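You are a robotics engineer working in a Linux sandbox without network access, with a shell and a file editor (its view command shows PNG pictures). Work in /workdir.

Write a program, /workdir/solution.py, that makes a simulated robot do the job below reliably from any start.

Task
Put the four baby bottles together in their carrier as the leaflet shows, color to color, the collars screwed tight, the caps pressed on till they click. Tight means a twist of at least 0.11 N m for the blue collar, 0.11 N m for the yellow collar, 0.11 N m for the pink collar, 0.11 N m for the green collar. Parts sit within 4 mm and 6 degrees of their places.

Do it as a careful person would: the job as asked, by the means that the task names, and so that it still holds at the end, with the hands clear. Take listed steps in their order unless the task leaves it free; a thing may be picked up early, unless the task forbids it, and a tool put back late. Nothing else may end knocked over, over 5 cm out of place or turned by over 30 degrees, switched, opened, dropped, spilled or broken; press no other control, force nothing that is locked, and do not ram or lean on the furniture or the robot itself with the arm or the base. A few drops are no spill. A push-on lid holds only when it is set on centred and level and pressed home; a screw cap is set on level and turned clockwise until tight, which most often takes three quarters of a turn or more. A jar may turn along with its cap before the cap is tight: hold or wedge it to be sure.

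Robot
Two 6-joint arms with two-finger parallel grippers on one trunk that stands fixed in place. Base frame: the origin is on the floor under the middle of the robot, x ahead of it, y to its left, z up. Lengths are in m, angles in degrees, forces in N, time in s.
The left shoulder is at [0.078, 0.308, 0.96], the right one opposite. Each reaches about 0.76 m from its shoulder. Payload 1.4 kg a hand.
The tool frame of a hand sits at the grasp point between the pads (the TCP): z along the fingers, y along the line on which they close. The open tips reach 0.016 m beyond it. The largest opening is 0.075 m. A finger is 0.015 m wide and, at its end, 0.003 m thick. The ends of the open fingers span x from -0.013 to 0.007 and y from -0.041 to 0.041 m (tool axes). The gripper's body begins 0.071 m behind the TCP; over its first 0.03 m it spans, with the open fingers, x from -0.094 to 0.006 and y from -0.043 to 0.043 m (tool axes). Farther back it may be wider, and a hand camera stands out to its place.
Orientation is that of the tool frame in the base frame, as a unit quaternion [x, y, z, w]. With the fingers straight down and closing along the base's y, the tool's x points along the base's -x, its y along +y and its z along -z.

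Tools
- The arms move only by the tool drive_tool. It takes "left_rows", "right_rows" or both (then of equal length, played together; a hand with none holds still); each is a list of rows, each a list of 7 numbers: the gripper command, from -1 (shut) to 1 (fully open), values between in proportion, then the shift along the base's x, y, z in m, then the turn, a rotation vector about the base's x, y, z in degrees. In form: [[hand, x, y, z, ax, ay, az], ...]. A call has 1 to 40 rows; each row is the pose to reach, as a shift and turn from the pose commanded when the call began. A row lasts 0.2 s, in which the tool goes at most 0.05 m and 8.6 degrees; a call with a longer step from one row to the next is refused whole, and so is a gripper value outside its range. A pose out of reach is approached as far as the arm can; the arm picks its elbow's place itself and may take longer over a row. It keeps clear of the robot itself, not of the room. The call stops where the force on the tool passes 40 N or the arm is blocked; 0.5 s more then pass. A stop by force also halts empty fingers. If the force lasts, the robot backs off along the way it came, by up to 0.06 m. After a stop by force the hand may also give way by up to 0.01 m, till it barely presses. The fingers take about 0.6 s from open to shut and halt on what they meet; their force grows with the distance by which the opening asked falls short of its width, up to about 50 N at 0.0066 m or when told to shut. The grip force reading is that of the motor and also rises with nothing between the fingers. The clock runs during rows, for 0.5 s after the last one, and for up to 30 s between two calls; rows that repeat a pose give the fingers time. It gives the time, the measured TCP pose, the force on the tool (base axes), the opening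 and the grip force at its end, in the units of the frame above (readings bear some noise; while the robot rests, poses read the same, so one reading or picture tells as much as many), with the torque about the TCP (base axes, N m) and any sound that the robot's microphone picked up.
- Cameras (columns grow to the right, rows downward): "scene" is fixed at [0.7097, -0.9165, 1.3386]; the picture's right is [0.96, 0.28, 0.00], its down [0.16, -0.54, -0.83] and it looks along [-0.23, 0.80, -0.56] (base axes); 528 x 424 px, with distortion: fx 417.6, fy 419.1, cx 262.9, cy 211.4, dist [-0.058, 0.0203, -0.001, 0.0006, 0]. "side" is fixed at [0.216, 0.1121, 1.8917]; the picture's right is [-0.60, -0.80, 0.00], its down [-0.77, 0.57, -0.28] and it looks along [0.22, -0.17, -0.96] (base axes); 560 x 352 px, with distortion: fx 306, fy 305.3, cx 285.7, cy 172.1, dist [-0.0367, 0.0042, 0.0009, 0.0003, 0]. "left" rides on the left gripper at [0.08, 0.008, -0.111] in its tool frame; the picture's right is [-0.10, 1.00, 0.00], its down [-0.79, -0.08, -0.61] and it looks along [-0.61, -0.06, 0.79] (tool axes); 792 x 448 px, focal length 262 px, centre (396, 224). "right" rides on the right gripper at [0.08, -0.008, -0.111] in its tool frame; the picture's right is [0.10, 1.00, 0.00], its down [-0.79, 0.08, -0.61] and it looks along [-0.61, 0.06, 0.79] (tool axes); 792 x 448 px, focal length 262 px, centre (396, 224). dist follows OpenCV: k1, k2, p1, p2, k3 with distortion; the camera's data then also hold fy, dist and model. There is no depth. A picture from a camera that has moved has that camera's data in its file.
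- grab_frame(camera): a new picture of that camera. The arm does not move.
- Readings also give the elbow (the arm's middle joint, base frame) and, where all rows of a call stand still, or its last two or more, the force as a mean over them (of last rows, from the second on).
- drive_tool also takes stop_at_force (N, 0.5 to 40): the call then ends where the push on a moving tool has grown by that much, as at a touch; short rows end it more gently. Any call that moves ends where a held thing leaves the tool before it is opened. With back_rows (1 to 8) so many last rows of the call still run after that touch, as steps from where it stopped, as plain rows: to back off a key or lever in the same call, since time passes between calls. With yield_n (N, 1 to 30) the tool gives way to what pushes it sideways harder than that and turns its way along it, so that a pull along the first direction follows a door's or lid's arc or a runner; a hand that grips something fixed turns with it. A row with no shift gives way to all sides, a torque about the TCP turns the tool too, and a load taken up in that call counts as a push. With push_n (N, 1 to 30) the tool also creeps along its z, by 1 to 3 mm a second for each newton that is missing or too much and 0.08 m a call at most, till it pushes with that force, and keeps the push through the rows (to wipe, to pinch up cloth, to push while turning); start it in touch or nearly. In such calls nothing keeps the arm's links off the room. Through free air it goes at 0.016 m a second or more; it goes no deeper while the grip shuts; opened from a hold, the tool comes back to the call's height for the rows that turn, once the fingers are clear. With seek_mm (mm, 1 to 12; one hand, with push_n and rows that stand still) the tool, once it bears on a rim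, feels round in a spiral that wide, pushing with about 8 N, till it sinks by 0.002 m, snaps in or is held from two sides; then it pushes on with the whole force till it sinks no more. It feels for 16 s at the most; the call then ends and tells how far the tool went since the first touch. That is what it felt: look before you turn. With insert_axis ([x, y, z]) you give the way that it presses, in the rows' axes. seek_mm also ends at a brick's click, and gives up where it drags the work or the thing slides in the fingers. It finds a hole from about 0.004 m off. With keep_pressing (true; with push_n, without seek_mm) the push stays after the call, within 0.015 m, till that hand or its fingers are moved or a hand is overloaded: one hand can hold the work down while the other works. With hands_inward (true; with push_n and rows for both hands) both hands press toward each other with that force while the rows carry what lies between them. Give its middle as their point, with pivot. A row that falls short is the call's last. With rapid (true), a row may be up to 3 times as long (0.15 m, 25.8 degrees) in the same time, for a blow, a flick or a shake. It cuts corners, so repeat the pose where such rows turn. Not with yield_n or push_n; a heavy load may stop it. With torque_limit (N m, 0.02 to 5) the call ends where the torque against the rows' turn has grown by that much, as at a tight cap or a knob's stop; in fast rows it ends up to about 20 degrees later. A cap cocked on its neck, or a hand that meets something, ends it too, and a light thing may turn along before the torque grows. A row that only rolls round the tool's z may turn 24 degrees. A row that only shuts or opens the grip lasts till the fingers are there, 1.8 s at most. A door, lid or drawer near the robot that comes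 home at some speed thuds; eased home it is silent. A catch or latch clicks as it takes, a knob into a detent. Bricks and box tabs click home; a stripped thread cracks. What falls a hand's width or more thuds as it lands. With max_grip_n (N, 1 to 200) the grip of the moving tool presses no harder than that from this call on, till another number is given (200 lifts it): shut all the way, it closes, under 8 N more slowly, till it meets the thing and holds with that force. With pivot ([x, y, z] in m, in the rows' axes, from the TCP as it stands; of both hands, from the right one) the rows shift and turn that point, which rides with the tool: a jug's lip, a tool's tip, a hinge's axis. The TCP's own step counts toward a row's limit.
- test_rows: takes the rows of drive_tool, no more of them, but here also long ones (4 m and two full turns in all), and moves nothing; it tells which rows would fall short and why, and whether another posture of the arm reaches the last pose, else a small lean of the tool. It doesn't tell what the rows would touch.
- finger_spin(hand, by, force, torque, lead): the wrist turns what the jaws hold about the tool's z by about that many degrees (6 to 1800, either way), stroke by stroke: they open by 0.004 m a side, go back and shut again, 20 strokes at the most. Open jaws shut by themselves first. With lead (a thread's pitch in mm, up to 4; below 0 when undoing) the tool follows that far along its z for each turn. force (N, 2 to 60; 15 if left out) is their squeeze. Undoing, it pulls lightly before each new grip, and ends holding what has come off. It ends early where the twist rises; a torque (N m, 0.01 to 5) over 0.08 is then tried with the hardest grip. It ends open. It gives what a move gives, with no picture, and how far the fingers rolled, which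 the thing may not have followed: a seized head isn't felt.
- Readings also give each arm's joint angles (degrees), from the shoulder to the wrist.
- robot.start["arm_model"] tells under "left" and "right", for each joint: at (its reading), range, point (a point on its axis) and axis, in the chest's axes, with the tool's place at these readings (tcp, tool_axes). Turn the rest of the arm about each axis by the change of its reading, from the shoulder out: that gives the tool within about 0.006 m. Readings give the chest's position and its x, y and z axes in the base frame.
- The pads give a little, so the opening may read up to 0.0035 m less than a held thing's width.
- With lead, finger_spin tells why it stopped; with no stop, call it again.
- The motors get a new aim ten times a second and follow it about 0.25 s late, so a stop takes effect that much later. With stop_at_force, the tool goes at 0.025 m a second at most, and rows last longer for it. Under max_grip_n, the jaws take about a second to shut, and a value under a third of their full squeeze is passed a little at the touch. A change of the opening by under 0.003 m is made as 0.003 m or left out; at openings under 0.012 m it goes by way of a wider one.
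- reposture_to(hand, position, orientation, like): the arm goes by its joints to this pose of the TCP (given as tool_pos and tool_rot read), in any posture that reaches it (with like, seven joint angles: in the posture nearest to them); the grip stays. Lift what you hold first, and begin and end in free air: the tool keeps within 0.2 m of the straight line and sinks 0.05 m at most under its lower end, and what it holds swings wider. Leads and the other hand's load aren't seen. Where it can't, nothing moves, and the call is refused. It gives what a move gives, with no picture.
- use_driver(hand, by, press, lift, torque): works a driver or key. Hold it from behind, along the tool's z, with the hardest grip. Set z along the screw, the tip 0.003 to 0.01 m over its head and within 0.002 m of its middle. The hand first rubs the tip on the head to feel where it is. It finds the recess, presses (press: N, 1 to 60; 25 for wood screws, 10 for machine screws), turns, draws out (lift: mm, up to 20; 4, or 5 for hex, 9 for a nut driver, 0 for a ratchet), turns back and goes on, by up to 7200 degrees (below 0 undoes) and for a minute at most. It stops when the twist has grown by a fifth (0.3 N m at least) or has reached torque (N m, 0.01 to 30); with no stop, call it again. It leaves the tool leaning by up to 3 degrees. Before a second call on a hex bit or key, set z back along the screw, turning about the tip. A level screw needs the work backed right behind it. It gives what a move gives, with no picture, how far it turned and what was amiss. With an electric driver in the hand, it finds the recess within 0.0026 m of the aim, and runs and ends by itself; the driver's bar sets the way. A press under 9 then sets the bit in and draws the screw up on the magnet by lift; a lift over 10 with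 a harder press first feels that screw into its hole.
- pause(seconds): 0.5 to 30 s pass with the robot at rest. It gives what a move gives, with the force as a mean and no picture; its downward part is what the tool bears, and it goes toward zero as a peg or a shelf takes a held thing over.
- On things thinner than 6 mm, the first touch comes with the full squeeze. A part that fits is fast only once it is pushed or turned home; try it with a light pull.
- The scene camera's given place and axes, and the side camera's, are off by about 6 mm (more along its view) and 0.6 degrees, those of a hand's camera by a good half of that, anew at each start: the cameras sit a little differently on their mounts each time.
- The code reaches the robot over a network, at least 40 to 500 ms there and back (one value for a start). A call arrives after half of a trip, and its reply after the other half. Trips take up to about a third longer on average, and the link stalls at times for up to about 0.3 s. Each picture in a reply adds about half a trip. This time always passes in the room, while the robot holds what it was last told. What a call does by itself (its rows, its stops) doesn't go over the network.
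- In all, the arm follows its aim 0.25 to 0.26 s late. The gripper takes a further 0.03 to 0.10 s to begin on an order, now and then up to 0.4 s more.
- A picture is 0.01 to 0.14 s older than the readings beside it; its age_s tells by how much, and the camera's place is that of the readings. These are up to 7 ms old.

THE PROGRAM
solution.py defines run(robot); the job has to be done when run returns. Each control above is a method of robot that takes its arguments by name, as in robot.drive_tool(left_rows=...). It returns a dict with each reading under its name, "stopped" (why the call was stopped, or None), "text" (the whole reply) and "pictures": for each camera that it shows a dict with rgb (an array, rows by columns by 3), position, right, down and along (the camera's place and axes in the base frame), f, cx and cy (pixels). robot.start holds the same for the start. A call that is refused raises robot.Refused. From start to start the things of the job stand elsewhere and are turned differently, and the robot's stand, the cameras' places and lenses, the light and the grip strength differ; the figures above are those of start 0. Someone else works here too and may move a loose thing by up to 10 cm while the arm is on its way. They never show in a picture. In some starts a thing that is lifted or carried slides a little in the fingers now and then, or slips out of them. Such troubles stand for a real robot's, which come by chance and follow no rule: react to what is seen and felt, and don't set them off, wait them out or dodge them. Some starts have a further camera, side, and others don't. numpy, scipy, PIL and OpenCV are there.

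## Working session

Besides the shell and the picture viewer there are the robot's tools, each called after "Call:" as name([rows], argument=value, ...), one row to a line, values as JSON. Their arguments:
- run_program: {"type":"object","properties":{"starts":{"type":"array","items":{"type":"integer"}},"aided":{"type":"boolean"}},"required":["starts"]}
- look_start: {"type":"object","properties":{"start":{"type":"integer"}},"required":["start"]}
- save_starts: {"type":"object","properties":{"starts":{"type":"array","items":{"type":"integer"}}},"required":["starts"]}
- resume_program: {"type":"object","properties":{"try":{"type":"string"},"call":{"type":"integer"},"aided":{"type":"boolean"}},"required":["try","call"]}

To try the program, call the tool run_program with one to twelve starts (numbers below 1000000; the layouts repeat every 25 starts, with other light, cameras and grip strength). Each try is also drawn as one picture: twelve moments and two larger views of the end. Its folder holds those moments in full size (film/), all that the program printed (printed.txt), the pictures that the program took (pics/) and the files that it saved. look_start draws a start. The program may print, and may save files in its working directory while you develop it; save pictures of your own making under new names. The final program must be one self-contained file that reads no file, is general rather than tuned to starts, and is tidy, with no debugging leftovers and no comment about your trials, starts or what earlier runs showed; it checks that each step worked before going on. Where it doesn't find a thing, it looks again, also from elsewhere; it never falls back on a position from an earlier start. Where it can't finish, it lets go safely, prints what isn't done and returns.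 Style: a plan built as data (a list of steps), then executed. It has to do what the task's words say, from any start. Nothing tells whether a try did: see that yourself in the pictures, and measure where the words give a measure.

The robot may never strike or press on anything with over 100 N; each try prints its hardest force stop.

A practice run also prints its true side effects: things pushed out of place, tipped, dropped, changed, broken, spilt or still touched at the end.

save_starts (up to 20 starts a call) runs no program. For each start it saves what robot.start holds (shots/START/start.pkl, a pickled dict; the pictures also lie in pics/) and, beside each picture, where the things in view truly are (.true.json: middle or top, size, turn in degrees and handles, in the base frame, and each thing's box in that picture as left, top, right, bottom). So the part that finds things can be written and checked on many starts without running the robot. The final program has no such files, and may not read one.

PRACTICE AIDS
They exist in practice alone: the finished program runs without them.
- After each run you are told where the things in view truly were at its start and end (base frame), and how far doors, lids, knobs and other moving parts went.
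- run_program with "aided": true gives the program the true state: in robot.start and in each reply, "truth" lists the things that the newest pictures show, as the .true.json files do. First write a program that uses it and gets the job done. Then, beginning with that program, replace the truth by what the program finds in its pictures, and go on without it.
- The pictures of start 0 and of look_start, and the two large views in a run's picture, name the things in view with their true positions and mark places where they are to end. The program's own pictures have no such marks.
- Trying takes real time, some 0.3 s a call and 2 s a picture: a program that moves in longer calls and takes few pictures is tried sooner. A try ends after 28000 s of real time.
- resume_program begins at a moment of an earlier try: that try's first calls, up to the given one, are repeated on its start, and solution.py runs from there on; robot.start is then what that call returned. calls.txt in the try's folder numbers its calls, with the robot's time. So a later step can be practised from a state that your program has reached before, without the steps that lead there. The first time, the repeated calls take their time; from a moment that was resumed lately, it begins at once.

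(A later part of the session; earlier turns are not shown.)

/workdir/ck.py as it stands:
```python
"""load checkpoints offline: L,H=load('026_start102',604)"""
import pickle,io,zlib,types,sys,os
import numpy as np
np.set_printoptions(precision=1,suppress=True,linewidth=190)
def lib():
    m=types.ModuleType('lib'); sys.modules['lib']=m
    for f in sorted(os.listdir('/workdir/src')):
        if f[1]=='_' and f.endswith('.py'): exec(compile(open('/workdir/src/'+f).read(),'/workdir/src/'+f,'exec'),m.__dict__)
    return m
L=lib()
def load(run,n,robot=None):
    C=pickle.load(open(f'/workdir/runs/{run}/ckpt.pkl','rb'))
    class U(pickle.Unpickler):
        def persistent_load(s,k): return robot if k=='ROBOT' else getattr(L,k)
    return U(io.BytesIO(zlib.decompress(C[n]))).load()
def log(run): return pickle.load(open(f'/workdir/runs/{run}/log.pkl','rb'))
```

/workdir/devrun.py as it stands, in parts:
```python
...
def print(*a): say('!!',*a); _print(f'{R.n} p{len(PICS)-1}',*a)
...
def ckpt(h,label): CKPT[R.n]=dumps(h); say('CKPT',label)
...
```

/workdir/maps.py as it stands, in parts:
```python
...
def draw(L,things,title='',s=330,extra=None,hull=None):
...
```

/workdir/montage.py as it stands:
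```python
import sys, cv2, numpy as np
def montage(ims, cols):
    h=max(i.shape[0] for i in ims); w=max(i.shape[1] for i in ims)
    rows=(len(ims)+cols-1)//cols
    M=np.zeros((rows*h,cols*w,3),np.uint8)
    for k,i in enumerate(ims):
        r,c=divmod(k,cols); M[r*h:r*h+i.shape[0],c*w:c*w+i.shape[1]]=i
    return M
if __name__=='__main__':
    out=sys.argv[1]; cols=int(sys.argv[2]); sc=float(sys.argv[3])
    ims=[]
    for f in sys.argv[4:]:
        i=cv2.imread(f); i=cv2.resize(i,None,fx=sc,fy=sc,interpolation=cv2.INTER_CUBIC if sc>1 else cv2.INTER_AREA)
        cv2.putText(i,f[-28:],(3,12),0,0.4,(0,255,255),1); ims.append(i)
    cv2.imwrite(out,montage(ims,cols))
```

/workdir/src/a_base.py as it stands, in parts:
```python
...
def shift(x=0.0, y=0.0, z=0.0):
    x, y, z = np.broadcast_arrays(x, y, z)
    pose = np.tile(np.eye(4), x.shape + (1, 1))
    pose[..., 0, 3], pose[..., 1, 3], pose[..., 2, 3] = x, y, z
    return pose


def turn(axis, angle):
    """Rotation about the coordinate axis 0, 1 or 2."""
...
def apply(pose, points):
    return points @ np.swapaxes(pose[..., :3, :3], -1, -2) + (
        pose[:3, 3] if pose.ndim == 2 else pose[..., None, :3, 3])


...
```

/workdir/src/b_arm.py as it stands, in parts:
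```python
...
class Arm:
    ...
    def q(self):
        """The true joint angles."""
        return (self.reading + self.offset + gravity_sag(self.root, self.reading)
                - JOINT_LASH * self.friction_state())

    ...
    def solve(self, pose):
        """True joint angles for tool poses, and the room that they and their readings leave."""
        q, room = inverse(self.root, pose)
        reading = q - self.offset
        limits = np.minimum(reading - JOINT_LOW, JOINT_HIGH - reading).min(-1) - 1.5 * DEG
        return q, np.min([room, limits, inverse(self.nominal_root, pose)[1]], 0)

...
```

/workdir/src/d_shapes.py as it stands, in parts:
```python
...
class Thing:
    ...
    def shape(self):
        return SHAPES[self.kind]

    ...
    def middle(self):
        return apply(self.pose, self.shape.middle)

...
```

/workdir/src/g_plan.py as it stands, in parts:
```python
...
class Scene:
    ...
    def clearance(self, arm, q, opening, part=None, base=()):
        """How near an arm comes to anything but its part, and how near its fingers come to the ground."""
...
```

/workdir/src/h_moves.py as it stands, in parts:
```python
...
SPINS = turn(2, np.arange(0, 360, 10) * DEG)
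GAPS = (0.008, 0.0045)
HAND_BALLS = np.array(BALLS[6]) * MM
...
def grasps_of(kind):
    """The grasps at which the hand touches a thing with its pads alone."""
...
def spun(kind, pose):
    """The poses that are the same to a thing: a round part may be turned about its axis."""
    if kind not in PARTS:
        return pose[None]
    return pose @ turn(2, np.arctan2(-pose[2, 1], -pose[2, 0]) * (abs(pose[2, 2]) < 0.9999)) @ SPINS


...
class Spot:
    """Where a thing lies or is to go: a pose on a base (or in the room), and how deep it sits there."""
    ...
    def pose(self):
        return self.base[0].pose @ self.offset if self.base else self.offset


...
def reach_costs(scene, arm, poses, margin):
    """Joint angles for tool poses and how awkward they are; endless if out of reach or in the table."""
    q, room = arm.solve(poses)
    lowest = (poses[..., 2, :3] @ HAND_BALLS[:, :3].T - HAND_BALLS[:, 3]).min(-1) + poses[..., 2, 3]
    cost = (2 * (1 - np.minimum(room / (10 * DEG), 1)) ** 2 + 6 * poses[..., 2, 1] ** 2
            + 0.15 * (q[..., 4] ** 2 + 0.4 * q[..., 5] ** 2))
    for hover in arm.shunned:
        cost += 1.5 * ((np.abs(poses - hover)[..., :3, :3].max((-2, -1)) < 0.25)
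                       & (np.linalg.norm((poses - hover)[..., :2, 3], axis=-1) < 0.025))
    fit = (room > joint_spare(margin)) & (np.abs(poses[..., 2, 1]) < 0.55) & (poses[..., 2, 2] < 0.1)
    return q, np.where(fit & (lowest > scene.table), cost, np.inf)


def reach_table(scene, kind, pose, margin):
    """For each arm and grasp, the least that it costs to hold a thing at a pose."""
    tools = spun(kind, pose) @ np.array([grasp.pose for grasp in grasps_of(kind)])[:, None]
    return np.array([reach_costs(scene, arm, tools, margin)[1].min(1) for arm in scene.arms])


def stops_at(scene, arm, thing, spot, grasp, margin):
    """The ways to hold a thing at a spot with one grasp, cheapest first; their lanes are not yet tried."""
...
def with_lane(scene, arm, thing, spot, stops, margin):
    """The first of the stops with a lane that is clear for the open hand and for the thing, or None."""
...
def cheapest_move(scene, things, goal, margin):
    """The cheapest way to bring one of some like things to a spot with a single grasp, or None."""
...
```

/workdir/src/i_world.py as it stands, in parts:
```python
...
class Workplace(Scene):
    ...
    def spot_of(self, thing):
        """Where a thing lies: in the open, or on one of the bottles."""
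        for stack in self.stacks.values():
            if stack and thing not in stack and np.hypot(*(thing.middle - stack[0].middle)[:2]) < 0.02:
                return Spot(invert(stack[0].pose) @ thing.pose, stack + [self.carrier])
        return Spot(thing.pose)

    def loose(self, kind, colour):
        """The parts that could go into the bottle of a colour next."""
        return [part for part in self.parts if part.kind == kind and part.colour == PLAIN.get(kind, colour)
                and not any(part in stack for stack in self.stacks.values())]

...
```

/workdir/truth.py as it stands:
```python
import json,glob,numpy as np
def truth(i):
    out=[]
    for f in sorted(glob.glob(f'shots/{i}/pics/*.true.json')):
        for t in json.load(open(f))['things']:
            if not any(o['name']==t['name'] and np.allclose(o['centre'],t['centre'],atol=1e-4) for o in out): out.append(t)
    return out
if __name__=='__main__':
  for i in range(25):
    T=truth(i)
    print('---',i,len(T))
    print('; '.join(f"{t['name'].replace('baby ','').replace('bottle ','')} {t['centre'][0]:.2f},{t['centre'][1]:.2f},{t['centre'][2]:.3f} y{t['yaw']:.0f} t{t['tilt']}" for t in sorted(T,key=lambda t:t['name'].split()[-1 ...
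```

```bash
cd /workdir && export OMP_NUM_THREADS=1 && cat > t43.py <<'E'
from truth import *
for i in range(25):
    T=[t for t in truth(i) if 'carrier' not in t['name']]
    d=[(min(np.hypot(t['centre'][0]-.06,t['centre'][1]-y) for y in(.305,-.305)),t) for t in T]
    d.sort(key=lambda x:-x[0])
    print(i,len(T),'; '.join(f"{x:.3f} {t['name'].split()[-1]} ({t['centre'][0]:.2f},{t['centre'][1]:.2f}) t{t['tilt']}" for x,t in d[:3]), '| tilted:',[f"{t['name'].split()[-1]}{t['tilt']}" for t in T if t['tilt']>4 and 'tube' not in t['name']])
E
python t43.py; cat > t44.py <<'E'
from ck import *
from maps import draw
from montage import montage
import cv2
ims=[]
for s in (112,113,114,115,117,118,119,120):
    C=pickle.load(open(f'runs/028_start{s}/ckpt.pkl','rb')); H=load(f'028_start{s}',min(C)); ims.append(draw(L,H.world.things,str(s),s=500))
cv2.imwrite('/tmp/a.png',montage(ims,2))
E
python t44.py
```

```text
0 15 0.713 bottle (0.76,0.16) t90; 0.598 nipple (0.64,-0.18) t0; 0.541 tube (0.58,0.16) t77 | tilted: ['bottle90', 'bottle90']
1 15 0.603 bottle (0.66,0.25) t90; 0.532 nipple (0.59,-0.27) t26; 0.460 bottle (0.49,0.48) t90 | tilted: ['nipple21', 'bottle90', 'bottle90', 'nipple26']
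2 15 0.444 nipple (0.49,-0.20) t0; 0.367 bottle (0.40,0.44) t0; 0.366 nipple (0.41,-0.18) t0 | tilted: ['cap15']
3 15 0.677 bottle (0.73,0.36) t90; 0.621 nipple (0.66,-0.15) t0; 0.565 tube (0.62,0.22) t87 | tilted: ['bottle90', 'bottle90']
4 15 0.503 tube (0.55,0.18) t79; 0.490 nipple (0.54,-0.20) t0; 0.462 bottle (0.52,0.27) t0 | tilted: ['bottle90', 'bottle90']
5 15 0.516 nipple (0.52,-0.08) t0; 0.479 bottle (0.37,0.67) t90; 0.438 collar (0.49,-0.24) t0 | tilted: ['bottle90']
6 15 0.623 nipple (0.68,-0.25) t23; 0.596 nipple (0.62,-0.50) t17; 0.579 bottle (0.63,0.23) t0 | tilted: ['bottle90', 'nipple17', 'nipple21', 'nipple23']
7 15 0.566 tube (0.58,0.09) t82; 0.521 nipple (0.58,-0.30) t23; 0.441 bottle (0.49,0.21) t0 | tilted: ['bottle90', 'nipple23', 'collar17']
8 15 0.498 bottle (0.56,0.34) t0; 0.474 nipple (0.53,-0.33) t0; 0.463 nipple (0.49,-0.13) t0 | tilted: []
9 15 0.543 tube (0.60,0.30) t82; 0.528 nipple (0.55,-0.11) t0; 0.506 bottle (0.56,0.41) t0 | tilted: ['bottle90', 'cap13']
10 15 0.650 bottle (0.70,0.41) t90; 0.630 nipple (0.68,-0.17) t0; 0.550 tube (0.61,0.23) t82 | tilted: ['bottle90']
11 15 0.588 tube (0.61,0.11) t79; 0.558 bottle (0.61,0.21) t0; 0.552 nipple (0.60,-0.20) t0 | tilted: []
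12 15 0.617 bottle (0.67,0.43) t90; 0.549 nipple (0.53,0.02) t0; 0.444 bottle (0.46,0.50) t0 | tilted: ['bottle90']
13 15 0.509 bottle (0.57,0.36) t0; 0.507 tube (0.56,0.26) t86; 0.477 nipple (0.51,-0.15) t0 | tilted: ['bottle90', 'cap12']
14 15 0.460 tube (0.49,0.14) t0; 0.401 nipple (0.46,-0.28) t18; 0.384 bottle (0.43,0.21) t0 | tilted: ['nipple18', 'collar20']
15 15 0.538 nipple (0.58,-0.18) t30; 0.492 nipple (0.54,-0.42) t0; 0.460 bottle (0.52,0.34) t0 | tilted: ['nipple30', 'nipple30']
16 15 0.545 nipple (0.56,-0.10) t0; 0.463 tube (0.51,0.21) t82; 0.460 bottle (0.52,0.32) t0 | tilted: ['bottle90', 'nipple24', 'collar18']
17 15 0.485 nipple (0.49,-0.07) t0; 0.457 tube (0.52,0.27) t87; 0.421 bottle (0.48,0.37) t0 | tilted: ['collar20']
18 15 0.663 nipple (0.72,-0.23) t0; 0.464 bottle (0.52,0.36) t0; 0.426 nipple (0.47,-0.41) t0 | tilted: ['bottle90', 'collar18']
19 15 0.686 tube (0.71,0.09) t82; 0.644 nipple (0.70,-0.35) t0; 0.590 bottle (0.64,0.21) t0 | tilted: ['bottle90']
20 15 0.549 bottle (0.61,0.33) t90; 0.405 nipple (0.45,-0.20) t0; 0.394 collar (0.45,-0.27) t0 | tilted: ['bottle90', 'cap13']
21 15 0.599 nipple (0.62,-0.09) t0; 0.550 bottle (0.61,0.37) t0; 0.499 bottle (0.48,0.58) t90 | tilted: ['bottle90']
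22 15 0.591 tube (0.64,0.17) t77; 0.578 nipple (0.64,-0.27) t24; 0.530 tube (0.58,0.19) t0 | tilted: ['bottle90', 'nipple24']
23 15 0.674 tube (0.54,0.78) t82; 0.542 bottle (0.60,0.25) t90; 0.482 nipple (0.49,-0.51) t0 | tilted: ['bottle90', 'bottle90', 'bottle90', 'nipple16', 'collar19']
24 15 0.594 collar (0.63,-0.47) t17; 0.580 bottle (0.60,0.10) t0; 0.555 nipple (0.60,-0.20) t0 | tilted: ['bottle90', 'bottle90', 'collar17']
```

View /tmp/a.png

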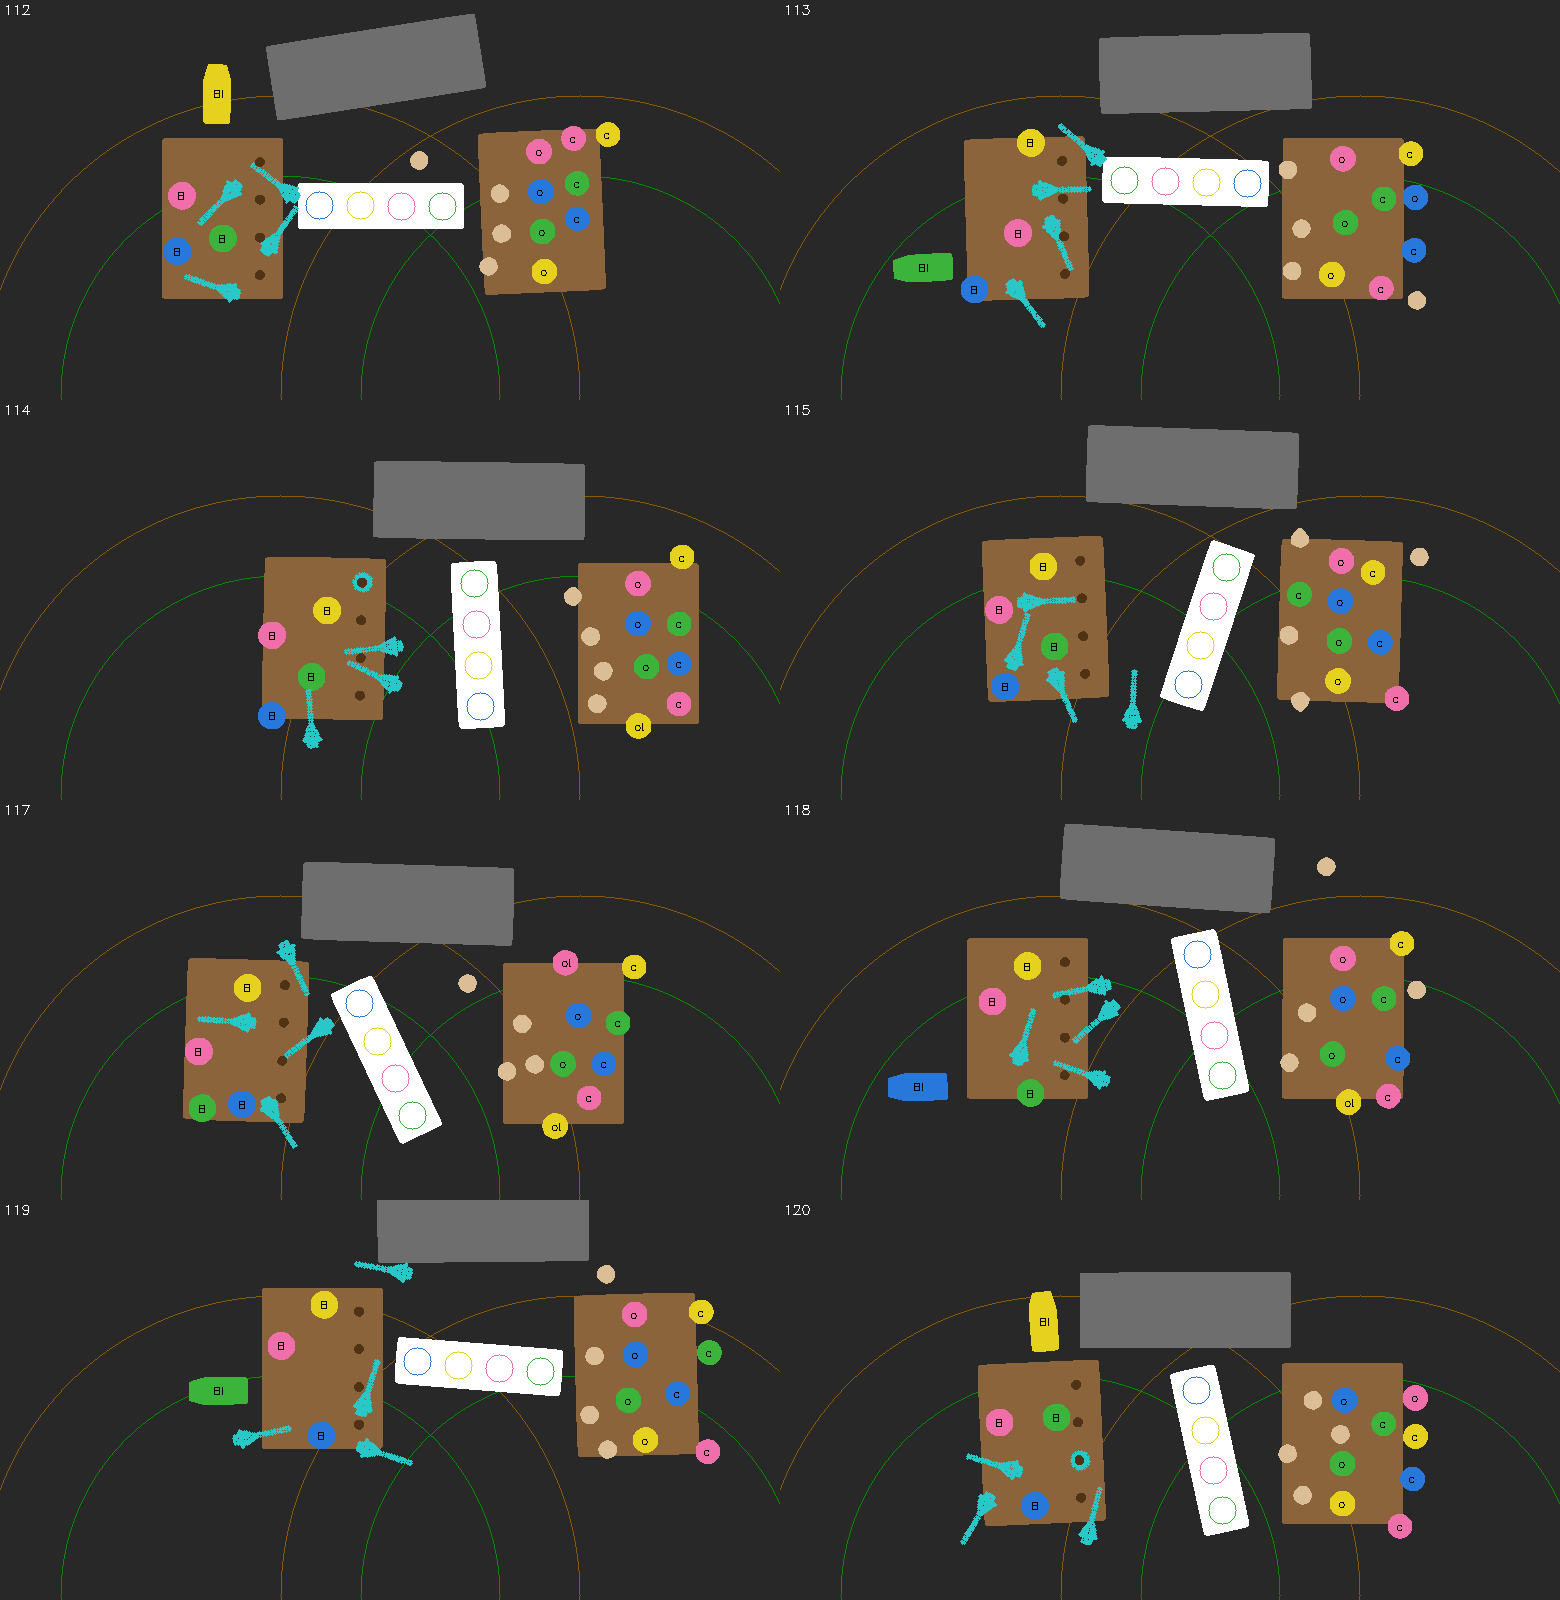

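```bash
cd /workdir && export OMP_NUM_THREADS=1 && cp -r src bak/src_028 && sed -i 's/(np.abs(poses\[..., 2, 1\]) < 0.55)/(np.abs(poses[..., 2, 1]) < STEEPEST)/; s/^GAPS = (0.008, 0.0045)/GAPS = (0.008, 0.0045)\nSTEEPEST = 0.55/' src/h_moves.py && cat > t45.py <<'E'
from ck import *
import time
from itertools import islice
H=load('028_start119',271); w=H.world
part=w.loose('tube','green')[0]; print(part.middle*1e3,part.tilt/L.DEG)
for L.STEEPEST in (.55,.7,.85):
  for m in L.MARGINS:
    T=L.reach_table(w,'tube',part.pose,m); G=L.grasps_of('tube'); out=[]
    for a,g in zip(*np.nonzero(np.isfinite(T))):
        S=L.stops_at(w,w.arms[a],part,w.spot_of(part),G[g],m); s=S and L.with_lane(w,w.arms[a],part,w.spot_of(part),S,m)
        out.append(f"{a}w{G[g].width*1e3:.0f}/{np.arctan2(G[g].pose[0,2],-G[g].pose[2,2])/L.DEG:.0f}:{len(S)}"+(f"L{s.cost:.1f} yz{s.pose[2,1]:.2f}" if s else ''))
    print(L.STEEPEST,m,len(out),[o for o in out if not o.endswith(':0')])
part=[p for p in w.parts if p.kind=='nipple' and p.middle[0]>.69][0]; L.STEEPEST=.55
for m in L.MARGINS:
    mv=L.cheapest_move(w,[part],L.Spot(L.shift(z=.12),w.stacks['blue']+[w.carrier],.02),m); print('nipple',m,mv and mv.cost)
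E
python t45.py
```

```text
[711.8  94.  751.7] 81.9
0.55 0.004 0 []
0.55 0.002 0 []
0.55 0.0005 0 []
0.55 -0.0015 0 []
0.55 -0.003 0 []
0.7 0.004 11 []
0.7 0.002 16 []
0.7 0.0005 19 []
0.7 -0.0015 19 []
0.7 -0.003 19 ['0w8/90:1L7.1 yz0.64', '0w8/98:1L6.6 yz0.64']
0.85 0.004 26 []
0.85 0.002 30 []
0.85 0.0005 31 ['0w20/-60:1L5.8 yz-0.76', '0w20/82:1L5.9 yz0.76']
0.85 -0.0015 31 ['0w20/-60:1L5.8 yz-0.76', '0w20/82:1L5.9 yz0.76']
0.85 -0.003 31 ['0w20/-60:2L5.2 yz-0.76', '0w20/82:2L5.3 yz0.76', '0w20/90:1L3.9 yz0.76', '0w8/82:1L5.9 yz0.76', '0w8/90:1L7.1 yz0.64', '0w8/98:2L6.6 yz0.64']
nipple 0.004 2.3061101137145674
nipple 0.002 2.3061101137145674
nipple 0.0005 2.3061101137145674
nipple -0.0015 2.3061101137145674
nipple -0.003 2.3061101137145674
```

```bash
cd /workdir && export OMP_NUM_THREADS=1 && cat > t46.py <<'E'
from ck import *
H=load('028_start119',271); w=H.world; arm=w.arms[0]
part=w.loose('tube','green')[0]; L.STEEPEST=.9
L.SPINS=L.turn(2,np.arange(0,360,5)*L.DEG)
G=L.grasps_of('tube'); rows=[]
for g in G:
    P=L.spun('tube',part.pose)@g.pose; q,c=L.reach_costs(w,arm,P,0); ok=np.isfinite(c)
    if ok.any():
        cl,gr=w.clearance(arm,q[ok],g.width+.009,part); room=arm.solve(P[ok])[1]
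        for k in range(ok.sum()): rows.append((min(cl[k],gr[k])*1e3,cl[k]*1e3,gr[k]*1e3,room[k]/L.DEG,g.width*1e3,np.arctan2(g.pose[0,2],-g.pose[2,2])/L.DEG,P[ok][k][2,1]*100,c[ok][k]))
rows.sort(reverse=True); print('min clear ground room w lean yz cost'); print(np.array(rows[:25]))
lf=[t for t in w.things if t.kind=='leaflet'][0]; print(lf.pose*[1,1,1,1e3]); print(L.apply(lf.pose,lf.shape.rim).min(0)*1e3)
E
python t46.py; sed -n '/def leaflet_among/,/^$/p' src/f_search.py
```

```text
min clear ground room w lean yz cost
[[  1.   16.8   1.    0.6  19.6  82.5  75.8   5.3]
 [  0.9  14.8   0.9   1.4  19.6  90.   70.    4.5]
 [  0.8  20.2   0.8   0.9  19.6  75.   85.7   6.2]
 [  0.7  16.7   0.7   1.6  19.6 -60.  -75.8   5.2]
 [  0.6  10.8   0.6   3.4  19.6  75.   89.7   5.8]
 [  0.6  15.9   0.6   4.6  19.6  82.5  81.1   4.6]
 [  0.5  11.2   0.5   4.8  19.6 -60.  -89.7   5.7]
 [  0.5  17.9   0.5   3.6  19.6 -60.  -81.1   5.1]
 [  0.4  13.9   0.4   5.9  19.6  90.   75.8   3.9]
 [  0.4  19.3   0.4   4.   19.6 -60.  -85.7   5.4]
 [  0.3  10.6   0.3   7.1  19.6  82.5  85.7   4.7]
 [  0.2   8.4   0.2   8.7  19.6  82.5  89.7   5. ]
 [  0.1   6.2   0.1   8.8  19.6  90.   81.1   4.1]
 [ -0.1   0.   -0.1  10.7  19.6  90.   85.7   4.5]
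 [ -2.5   3.5  -2.5   2.    7.6  82.5  70.    4.3]
 [ -2.7   1.   -2.7   3.5   7.6  97.5  63.6   3.4]
 [ -2.7  -2.7  -0.2  12.   19.6  90.   89.7   4.9]
 [ -2.7   4.2  -2.7   6.2   7.6  82.5  75.8   3.8]
 [ -2.8   3.5  -2.8  10.9   7.6  82.5  85.7   4.5]
 [ -2.8   1.   -2.8  14.9   7.6  97.5  85.7   4.5]
 [ -2.8   5.   -2.8   9.    7.6  82.5  81.1   4.1]
 [ -2.9   0.   -2.9   8.    7.6  97.5  70.    3.1]
 [ -2.9   2.1  -2.9   0.6   7.6  90.   63.6   4.3]
 [ -2.9   0.   -2.9  13.3   7.6  97.5  81.1   4.1]
 [ -2.9   0.   -2.9  11.1   7.6  97.5  75.8   3.6]]
[[   0.     0.5   -0.9  803.3]
 [  -1.     0.    -0.  -105.2]
 [   0.     0.9    0.5  876.1]
 [   0.     0.     0.  1000. ]]
[ 726.9 -315.9  745.9]
def leaflet_among(points, table, views):
    """The leaflet: the largest sloping plane of scene points in front of the robot."""
    points = points[(points[:, 0] > 0.45) & (np.abs(points[:, 1]) < 0.45) & (points[:, 2] > table + 0.015)]
    if len(points) < 40:
        raise Failed("the leaflet is not in sight")
    a, b, c = points[np.random.default_rng(0).integers(len(points), size=(3, 300))]
    normals = unit(np.cross(b - a, c - a))
    near = np.abs(normals @ points.T - (normals * a).sum(1, keepdims=True)) < 3 * MM
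    points = points[near[(near.sum(1) * (np.abs(normals[:, 2]) > 0.2)).argmax()]]
    normal = np.linalg.svd(points - points.mean(0), full_matrices=False)[2][2]
    normal *= np.sign(normal[2])
    across = unit(np.cross(UP, normal))
    leaflet = Thing("leaflet", "white", pose_of(points.mean(0), rotvec_of(np.c_[across, np.cross(normal, across), normal])))
    side = np.percentile(apply(invert(leaflet.pose), points)[:, 0], (0.5, 99.5)).mean()
    leaflet.pose = leaflet.pose @ shift(side, (table - leaflet.pose[2, 3]) / leaflet.pose[2, 1] + 0.15, -2 * MM)
    leeway = [3 * MM, 15 * MM, 3 * MM] + [0.3 * DEG] * 3
    leaflet.pose = fit_edges(leaflet, best_views(leaflet, views, [], 10), [], leeway, 7, 12).pose
    return leaflet
```

```bash
cd /workdir && export OMP_NUM_THREADS=1 && awk '$1>=280 && $1<=460' runs/028_start115/detail.txt | grep -v "sight [a-z]* bottle\|sits" | cut -c1-170 | head -70; echo; awk '$1>=555 && $1<=572' runs/028_start114/detail.txt | grep -v "sight [a-z]* bottle\|sits" | cut -c1-170
```

```text
280 t638 p87    slid miss[ 1.5 -0.8  1.4] F[ 0.8 -0.7  1.6]
282 t643 p87    shut 26.9 f6.9 z760.3
284 t645 p88    hold beige nipple s0.57 n81 p0.83 d[-0.2 -0.   1.2] a1.0 T[-2.2  1.7  1.3] tilt 2/2
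284 t645 p88   lay beige nipple at[328.9   6.7 870. ]
286 t650 p89    hold beige nipple s0.65 n80 p0.80 d[-0.7  0.2  0.9] a0.6 T[-1.2  0.1  0. ] tilt 0/0
288 t652 p90    hold beige nipple s0.65 n76 p0.77 d[-0.5  0.1  0.4] a1.9 T[-1.3  0.8  0.1] tilt 2/0
291 t659 p90    slid miss[0.2 0.2 3.9] F[1.6 1.9 6. ]
294 t663 p91 CKPT put nipple pink
294 t663 p91   take beige nipple right cost0.7 w27 lean45 at[ 581.7 -179.1  767.3] tilt29 lane[ 0.  0. 48.] open43
296 t668 p92    sight beige nipple s0.58 n123 p1.01 d[-0.7 -1.2 -0.2] a1.1 T[-2.  -0.3  0. ] tilt 28/30
299 t675 p92    slid miss[-2.5  0.7 -1.8] F[-0.5 -0.3  2.3]
301 t680 p92    shut 21.5 f5.8 z778.7
303 t682 p93    hold beige nipple s0.52 n107 p0.96 d[-1.1  0.2  0.5] a4.0 T[-1.6  0.1  0.3] tilt 32/33
303 t682 p93   lay beige nipple at[377.1  71.9 870.2]
305 t686 p94    hold beige nipple s0.61 n107 p0.94 d[-0.6  0.1  1.1] a0.9 T[-0.5 -0.1 -0.5] tilt 2/2
307 t689 p95    hold beige nipple s0.60 n107 p0.97 d[-0.1  0.   0.2] a0.1 T[-0.1  0.4 -1. ] tilt 0/0
310 t696 p95    slid miss[1.8 2.3 4.3] F[0.5 0.1 3.6]
313 t700 p96 CKPT put nipple green
313 t700 p96   take beige nipple left cost1.2 w27 lean-45 at[ 240.4 -179.5  766.9] tilt29 lane[ 0.  0. 48.] open43
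316 t712 p97    sight beige nipple s0.63 n126 p0.86 d[-2.1 -0.5  0.9] a2.8 T[-3.7 -1.   0.8] tilt 31/30
319 t718 p97    slid miss[-2.1  3.3 -3.6] F[-2.8  3.6  0.8]
321 t723 p97    shut 31.2 f6.8 z768.1
323 t725 p98    hold beige nipple s0.69 n98 p0.49 d[-0.7 -2.1 -3.3] a8.3 T[-3.7  0.1  2.4] tilt 24/24 MULTI
323 t725 p98   lay beige nipple at[425.2 138.  869. ]
325 t730 p99    hold beige nipple s0.56 n98 p0.92 d[-0.  -0.1  0.3] a0.5 T[-1.2  0.8  3. ] tilt 1/3
325 t730 p99    sight white carrier s0.59 n845 p0.42 d[-1.  -0.6  2.2] a0.8 T[-1.5 -1.3  0.8] tilt 1/0
327 t734 p100    hold beige nipple s0.54 n98 p0.92 d[ 0.3  0.1 -0.6] a0.4 T[-2.1  0.8  3.8] tilt 1/1
327 t734 p100    sight white carrier s0.61 n642 p1.00 d[-0.1  0.5  0.1] a0.8 T[-1.6 -0.8  0.9] tilt 1/0
330 t741 p100    slid miss[-0.6 -2.6  7. ] F[1.9 0.5 3.9]
334 t752 p101    hold beige nipple s0.54 n98 p0.91 d[-0.2  0.1  0.5] a0.9 T[-2.4  0.1  2.7] tilt 1/2
334 t752 p101    sight white carrier s0.64 n642 p0.99 d[-0.4 -1.2  0. ] a0.9 T[-2.1 -2.   0.9] tilt 1/0
337 t760 p101    slid miss[0.2 0.5 6.9] F[-2.9 -0.4  2.8]
341 t772 p102    hold beige nipple s0.54 n98 p0.91 d[-0.   0.   0.3] a0.7 T[-2.1 -0.1  2.3] tilt 0/2
341 t772 p102    sight white carrier s0.60 n648 p1.00 d[0.2 0.4 0.5] a0.9 T[-1.9 -1.6  1.4] tilt 1/0
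342 t775 p102    slid miss[ 0.3 -0.7  6.3] F[0.  0.2 3.1]
345 t787 p102 !! Could not put the green nipple: the beige nipple does not go onto its seat.
345 t787 p102 CLEAR
346 t789 p102    shut 31.2 f6.3 z905.4
350 t798 p102    ## stopped in row 5 (left hand): the held thing left the tool; the commanded pose is now the measured one
350 t798 p102 !! Could not recover: stopped in row 5 (left hand): the held thing left the tool; the commanded pose is now the measured one.
350 t798 p102 CLEAR
351 t800 p102    shut 26.5 f6.9 z760.1
356 t808 p102    slid miss[ 2.2 -1.2  4.4] F[-2.4  1.   3. ]
358 t812 p102 SURVEY
416 t922 p130 located []
416 t922 p130 CKPT put nipple green
416 t922 p130   take beige nipple left cost0.2 w27 lean15 at[404.9 -86.1 761. ] tilt0 lane[ 0.  0. 48.] open43
418 t936 p131    sight beige nipple s0.68 n128 p1.01 d[-0.3 -0.   0.3] a0.1 T[-1.3 -0.2  0.3] tilt 0/0
421 t942 p131    slid miss[0.7 0.1 3.1] F[-1.2  1.   0.6]
423 t948 p131    shut 26.9 f5.7 z759.5
425 t950 p132    hold beige nipple s0.54 n82 p0.89 d[ 1.8  0.2 -1.4] a0.3 T[-0.3  1.3  1.1] tilt 0/1
425 t950 p132   lay beige nipple at[425.8 137.4 868.6]
427 t955 p133    hold beige nipple s0.63 n79 p0.76 d[-0.4 -0.   0.9] a1.6 T[-2.8  1.8  0.3] tilt 2/1
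429 t958 p134    hold beige nipple s0.60 n78 p0.76 d[-0. -0. -0.] a0.4 T[-2.5 -0.3  0.4] tilt 1/1
432 t965 p134    slid miss[ 1.1 -0.6  5.2] F[ 2.2 -1.2  5.5]
435 t968 p135 CKPT put collar blue
435 t968 p135   take blue collar right cost0.0 w49 lean0 at[ 449.  -259.8  758.4] tilt0 lane[ 0.  0. 32.] open65
438 t976 p136    sight blue collar s0.62 n200 p0.91 d[ 0.4  1.2 -0.2] a0.1 T[-0.6  0.4  0.2] tilt 0/0
441 t982 p136    slid miss[-0.5  1.5  0.8] F[1.2 0.2 1.6]
442 t985 p136    shut 48.4 f15.1 z766.5
444 t987 p137    hold blue collar s0.60 n174 p0.89 d[-0.9  0.   0.7] a1.7 T[-1.2 -0.9 -0.9] tilt 1/1
444 t987 p137   lay blue collar at[282.4 -60.  862.2]
446 t992 p138    hold blue collar s0.58 n175 p0.75 d[-0.5  0.1  0.9] a0.9 T[-1.3  0.9 -2.6] tilt 0/2
448 t995 p139    hold blue collar s0.57 n146 p0.75 d[ 0.1 -0.1 -0.2] a0.8 T[ 0.5 -0.3 -1.2] tilt 2/3
451 t1002 p139    slid miss[ 0.4 -0.   2.6] F[ 0.6 -0.4  3.9]
454 t1006 p140 CKPT screw collar blue
459 t1020 p141    shut 47.6 f27.3 z876.3
460 t1022 p141    bear [ -0.  -0. -20.] F[-0.4 -0.6 20.1] Mz0.04 d[-3.3  0.6 -2.2]

555 t1190 p187    hold beige nipple s0.55 n88 p0.82 d[ 0.3 -0.  -0.3] a0.4 T[-4.1 -0.4  3.5] tilt 0/2
558 t1197 p187    slid miss[-0.5 -0.7  5.8] F[-0.9 -0.2  5.2]
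561 t1201 p188 CKPT put nipple green
561 t1201 p188   take beige nipple right cost0.4 w27 lean0 at[ 458.5 -279.1  765.4] tilt18 lane[ 0.  0. 64.] open43
563 t1206 p189    sight beige nipple s0.62 n117 p1.01 d[-0.4  1.1  0.8] a1.6 T[-1.9  1.   0.2] tilt 20/18
565 t1211 p189    slid miss[-1.2 -0.5 -0.4] F[-0.3  0.2  0.6]
566 t1213 p189    shut 14.4 f15.8 z763.7
568 t1216 p190    hold beige nipple s0.33 n45 p0.81 d[-1.4  0.3  1. ] a15.1 T[-0.3  0.2  0.6] tilt 31/23 MULTI
568 t1216 p190 !! Could not put the green nipple: the beige nipple does not show in the fingers as it should.
568 t1216 p190 CLEAR
569 t1219 p190    shut 14.8 f7.6 z829.7
572 t1228 p190    slid miss[-0.4 -0.6  3.6] F[4.  3.4 3.2]
```

```bash
cd /workdir && export OMP_NUM_THREADS=1 && awk '$1>=560 && $1<=660' runs/028_start112/detail.txt | grep -v "sight [a-z]* bottle" | cut -c1-150 | head -100
```

```text
561 t1107 p131    hold green collar s0.54 n164 p0.92 d[ 0.   0.  -0.2] a1.5
564 t1113 p131    slid miss[ 0.4 -0.7  4.3] F[2.1 2.7 5.3]
567 t1116 p132    sits green collar True s0.65 n155 miss[-0.1  0.5  0.2] a0.9
567 t1116 p132 CKPT screw collar green
572 t1127 p133    shut 48.1 f27.6 z874.3
573 t1129 p133    bear [ -0.  -0. -20.] F[ 0.5  1.1 18.8] Mz-0.05 d[-2.  -1.1 -4.5]
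574 t1131 p133    bear [ -0.  -0. -20.] F[-1.5 -1.8 17.5] Mz0.05 d[-1.4  0.5 -8.4]
575 t1133 p133    bear [ -0.  -0. -20.] F[-0.8 -2.1 17.5] Mz0.15 d[ -1.7   1.7 -11.7]
576 t1136 p133    bear [ -0.  -0. -20.] F[-4.7 -1.9 16.1] Mz0.68 d[ -2.    5.8 -11.2]
577 t1138 p133    bear [ -0.  -0. -20.] F[ 0.3  3.  13.9] Mz0.15 d[  4.9  11.  -13.5]
578 t1140 p133    bear [ -0.  -0. -20.] F[ 3.8  4.5 14.5] Mz0.15 d[  6.1  11.2 -13.5]
579 t1142 p133    bear [ -0.  -0. -20.] F[ 3.4  4.9 14.1] Mz0.19 d[  5.1  10.1 -13.3]
580 t1144 p133    bear [ -0.  -0. -20.] F[ 3.2  3.7 14.2] Mz0.11 d[  5.3  10.1 -13.3]
581 t1145 p133    bear [-0. -0. -0.] F[ 1.   1.7 -0.3] Mz0.03 d[ 4.3 10.9 -9.9]
585 t1158 p133    shut 48.5 f28.3 z874.7
586 t1159 p133    bear [ -0.  -0. -20.] F[ 0.5 -0.4 19.2] Mz-0.04 d[-1.7  1.1 -2.9]
587 t1161 p133    bear [ -0.  -0. -20.] F[-0.7 -1.2 22. ] Mz0.06 d[-3.2  2.2 -3.7]
588 t1166 p133    bear [ -0.  -0. -20.] F[ 1.3  2.5 17.2] Mz0.10 d[-4.  15.2 -4.3]
589 t1170 p133    bear [ -0.  -0. -20.] F[ 1.6  2.3 16.6] Mz0.03 d[ 4.5 15.4 -5.3]
590 t1172 p133    bear [-0. -0. -0.] F[-1.6 -0.7  0.6] Mz0.01 d[ 3.3 11.6 -0.1]
594 t1184 p133    shut 48.5 f28.4 z872.2
595 t1185 p133    bear [ -0.  -0. -20.] F[-1.  -1.8 18.3] Mz-0.02 d[-5.5 -0.8 -4.7]
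596 t1190 p133    bear [ -0.  -0. -20.] F[-2.7  0.1 16.2] Mz0.16 d[  1.   10.  -12.4]
597 t1195 p133    bear [ -0.  -0. -20.] F[ 2.3  4.7 14. ] Mz0.14 d[ -0.3  11.7 -13.3]
598 t1196 p133    bear [-0. -0. -0.] F[-2.   1.9 -0.4] Mz-0.01 d[ 0.5 12.8 -4.6]
602 t1208 p133    shut 48.3 f27.9 z873.3
603 t1210 p133    bear [ -0.  -0. -20.] F[ 0.2  0.1 16.5] Mz-0.02 d[-1.   8.5 -8.3]
604 t1216 p133    bear [ -0.  -0. -20.] F[-3.7  0.3 17.7] Mz0.07 d[ -0.4   8.6 -10.2]
605 t1218 p133    bear [ -1.8   5.7 -28. ] F[ 2.3 -1.3 23.1] Mz0.21 d[ -3.7  16.  -14.6]
606 t1220 p133    bear [ -1.8   5.7 -28. ] F[ 1.1  0.  22.2] Mz0.16 d[ -2.2  15.6 -15.1]
607 t1222 p133    bear [ -1.8   5.7 -28. ] F[ 3.  -0.1 21. ] Mz0.14 d[ -3.5  15.1 -16.1]
608 t1223 p133    bear [ -1.8   5.7 -28. ] F[ 4.  -0.5 21.9] Mz0.20 d[ -4.   14.8 -16.4]
609 t1225 p133    bear [-0.  0. -0.] F[ 1.8  2.8 -0.2] Mz0.06 d[-0.5 14.9 -7.3]
613 t1237 p133    shut 48.5 f27.9 z873.7
614 t1239 p133    bear [ -0.  -0. -20.] F[ 1.9  1.2 18.9] Mz0.00 d[-3.   4.  -5.7]
615 t1241 p133    bear [ -1.8   5.7 -28. ] F[ 0.  -3.  27.4] Mz0.05 d[ -7.    9.7 -11.1]
616 t1243 p133    bear [ -1.8   5.7 -28. ] F[-1.2 -4.9 29. ] Mz0.06 d[-4.1 15.2 -8.2]
617 t1245 p133    bear [ -1.8   5.7 -28. ] F[-2.1 -5.2 27.6] Mz0.10 d[-1.7 16.6 -8.3]
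618 t1248 p133    bear [ -1.8   5.7 -28. ] F[ 2.8 -1.8 24.2] Mz0.21 d[-2.8 15.8 -8.4]
619 t1250 p133    bear [ -1.8   5.7 -28. ] F[ 1.7 -0.5 23.9] Mz0.19 d[-2.  16.1 -9.5]
620 t1252 p133    bear [ -1.8   5.7 -28. ] F[ 3.5  0.2 21.1] Mz0.12 d[ -5.1  14.7 -15.9]
621 t1254 p133    bear [ -1.8   5.7 -28. ] F[ 4.8 -0.7 19.6] Mz0.17 d[ -4.3  14.6 -16.2]
622 t1255 p133    bear [-0.  0. -0.] F[ 0.6  2.  -0.4] Mz0.04 d[ -1.   14.6 -10.3]
626 t1269 p133    shut 0.0 f25.3 z878.8
627 t1270 p133    bear [ -0.  -0. -20.] F[-0.5  0.3  1.2] Mz0.04 d[-42.2 -23.5 -59.8]
628 t1272 p133    bear [ -1.8   5.7 -28. ] F[-5.2 -4.   1. ] Mz0.01 d[-53.9   5.9 -86.1]
629 t1274 p133    ## the right forearm leant on something, up to 4 N
629 t1274 p133    bear [ -1.8   5.7 -28. ] F[-4.7 -4.1  2.6] Mz0.11 d[-36.1  12.7 -85.8]
630 t1277 p133    bear [ -1.8   5.7 -28. ] F[-1.9  2.7  3.1] Mz0.27 d[-24.8  29.1 -82. ]
631 t1279 p133    bear [ -1.8   5.7 -28. ] F[0.5 2.7 0.3] Mz0.05 d[-23.1   8.1 -87. ]
632 t1281 p133    bear [ -1.8   5.7 -28. ] F[ 5.4  3.7 -1.5] Mz0.00 d[-23.1 -11.9 -87.7]
633 t1283 p133    bear [ -1.8   5.7 -28. ] F[ 5.6  3.4 -1.3] Mz0.00 d[-38.9 -27.7 -85.2]
634 t1285 p133    bear [ -1.8   5.7 -28. ] F[ 2.6  1.7 -1.3] Mz0.00 d[-51.9 -32.4 -83.9]
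635 t1286 p133    bear [-0.  0. -0.] F[ 0.5  0.8 -1.1] Mz0.00 d[ -4.4 -10.5 -18. ]
639 t1300 p133    shut 0.0 f44.6 z863.5
640 t1301 p133    bear [ -0.  -0. -20.] F[ 0.5 -0.1  0. ] Mz0.02 d[-36.1 -17.  -52.1]
641 t1304 p133    bear [ -1.8   5.7 -28. ] F[-2.6 -1.6  0.3] Mz0.01 d[-51.9  19.7 -82.3]
642 t1306 p133    bear [ -1.8   5.7 -28. ] F[-5.1 -2.8  0.3] Mz0.03 d[-34.1  29.8 -83.4]
643 t1308 p133    bear [ -1.8   5.7 -28. ] F[-4.8  0.5  2.9] Mz0.35 d[-23.9  38.6 -77.7]
644 t1310 p133    bear [ -1.8   5.7 -28. ] F[1.6 7.3 0.9] Mz0.50 d[-13.6  38.  -75.2]
645 t1312 p133    bear [-0.  0. -0.] F[ 4.2  2.2 -0.6] Mz0.05 d[-2.7  1.5 -8.2]
649 t1317 p134    sits green collar False s0.10 n138 miss[-1.4 -0.7 -0.2] a0.3
651 t1321 p135    sits green collar False s0.11 n277 miss[-1.  -1.  -1.1] a1.3
653 t1326 p136    sits green collar False s0.10 n398 miss[-0.5 -1.5  1.2] a5.3
655 t1330 p137    sits green collar False s0.11 n499 miss[-0.5 -1.2 -0.5] a3.5
655 t1330 p137 !! Could not screw the green collar: the green collar does not sit right.
655 t1330 p137 CLEAR
655 t1330 p137 SURVEY
```

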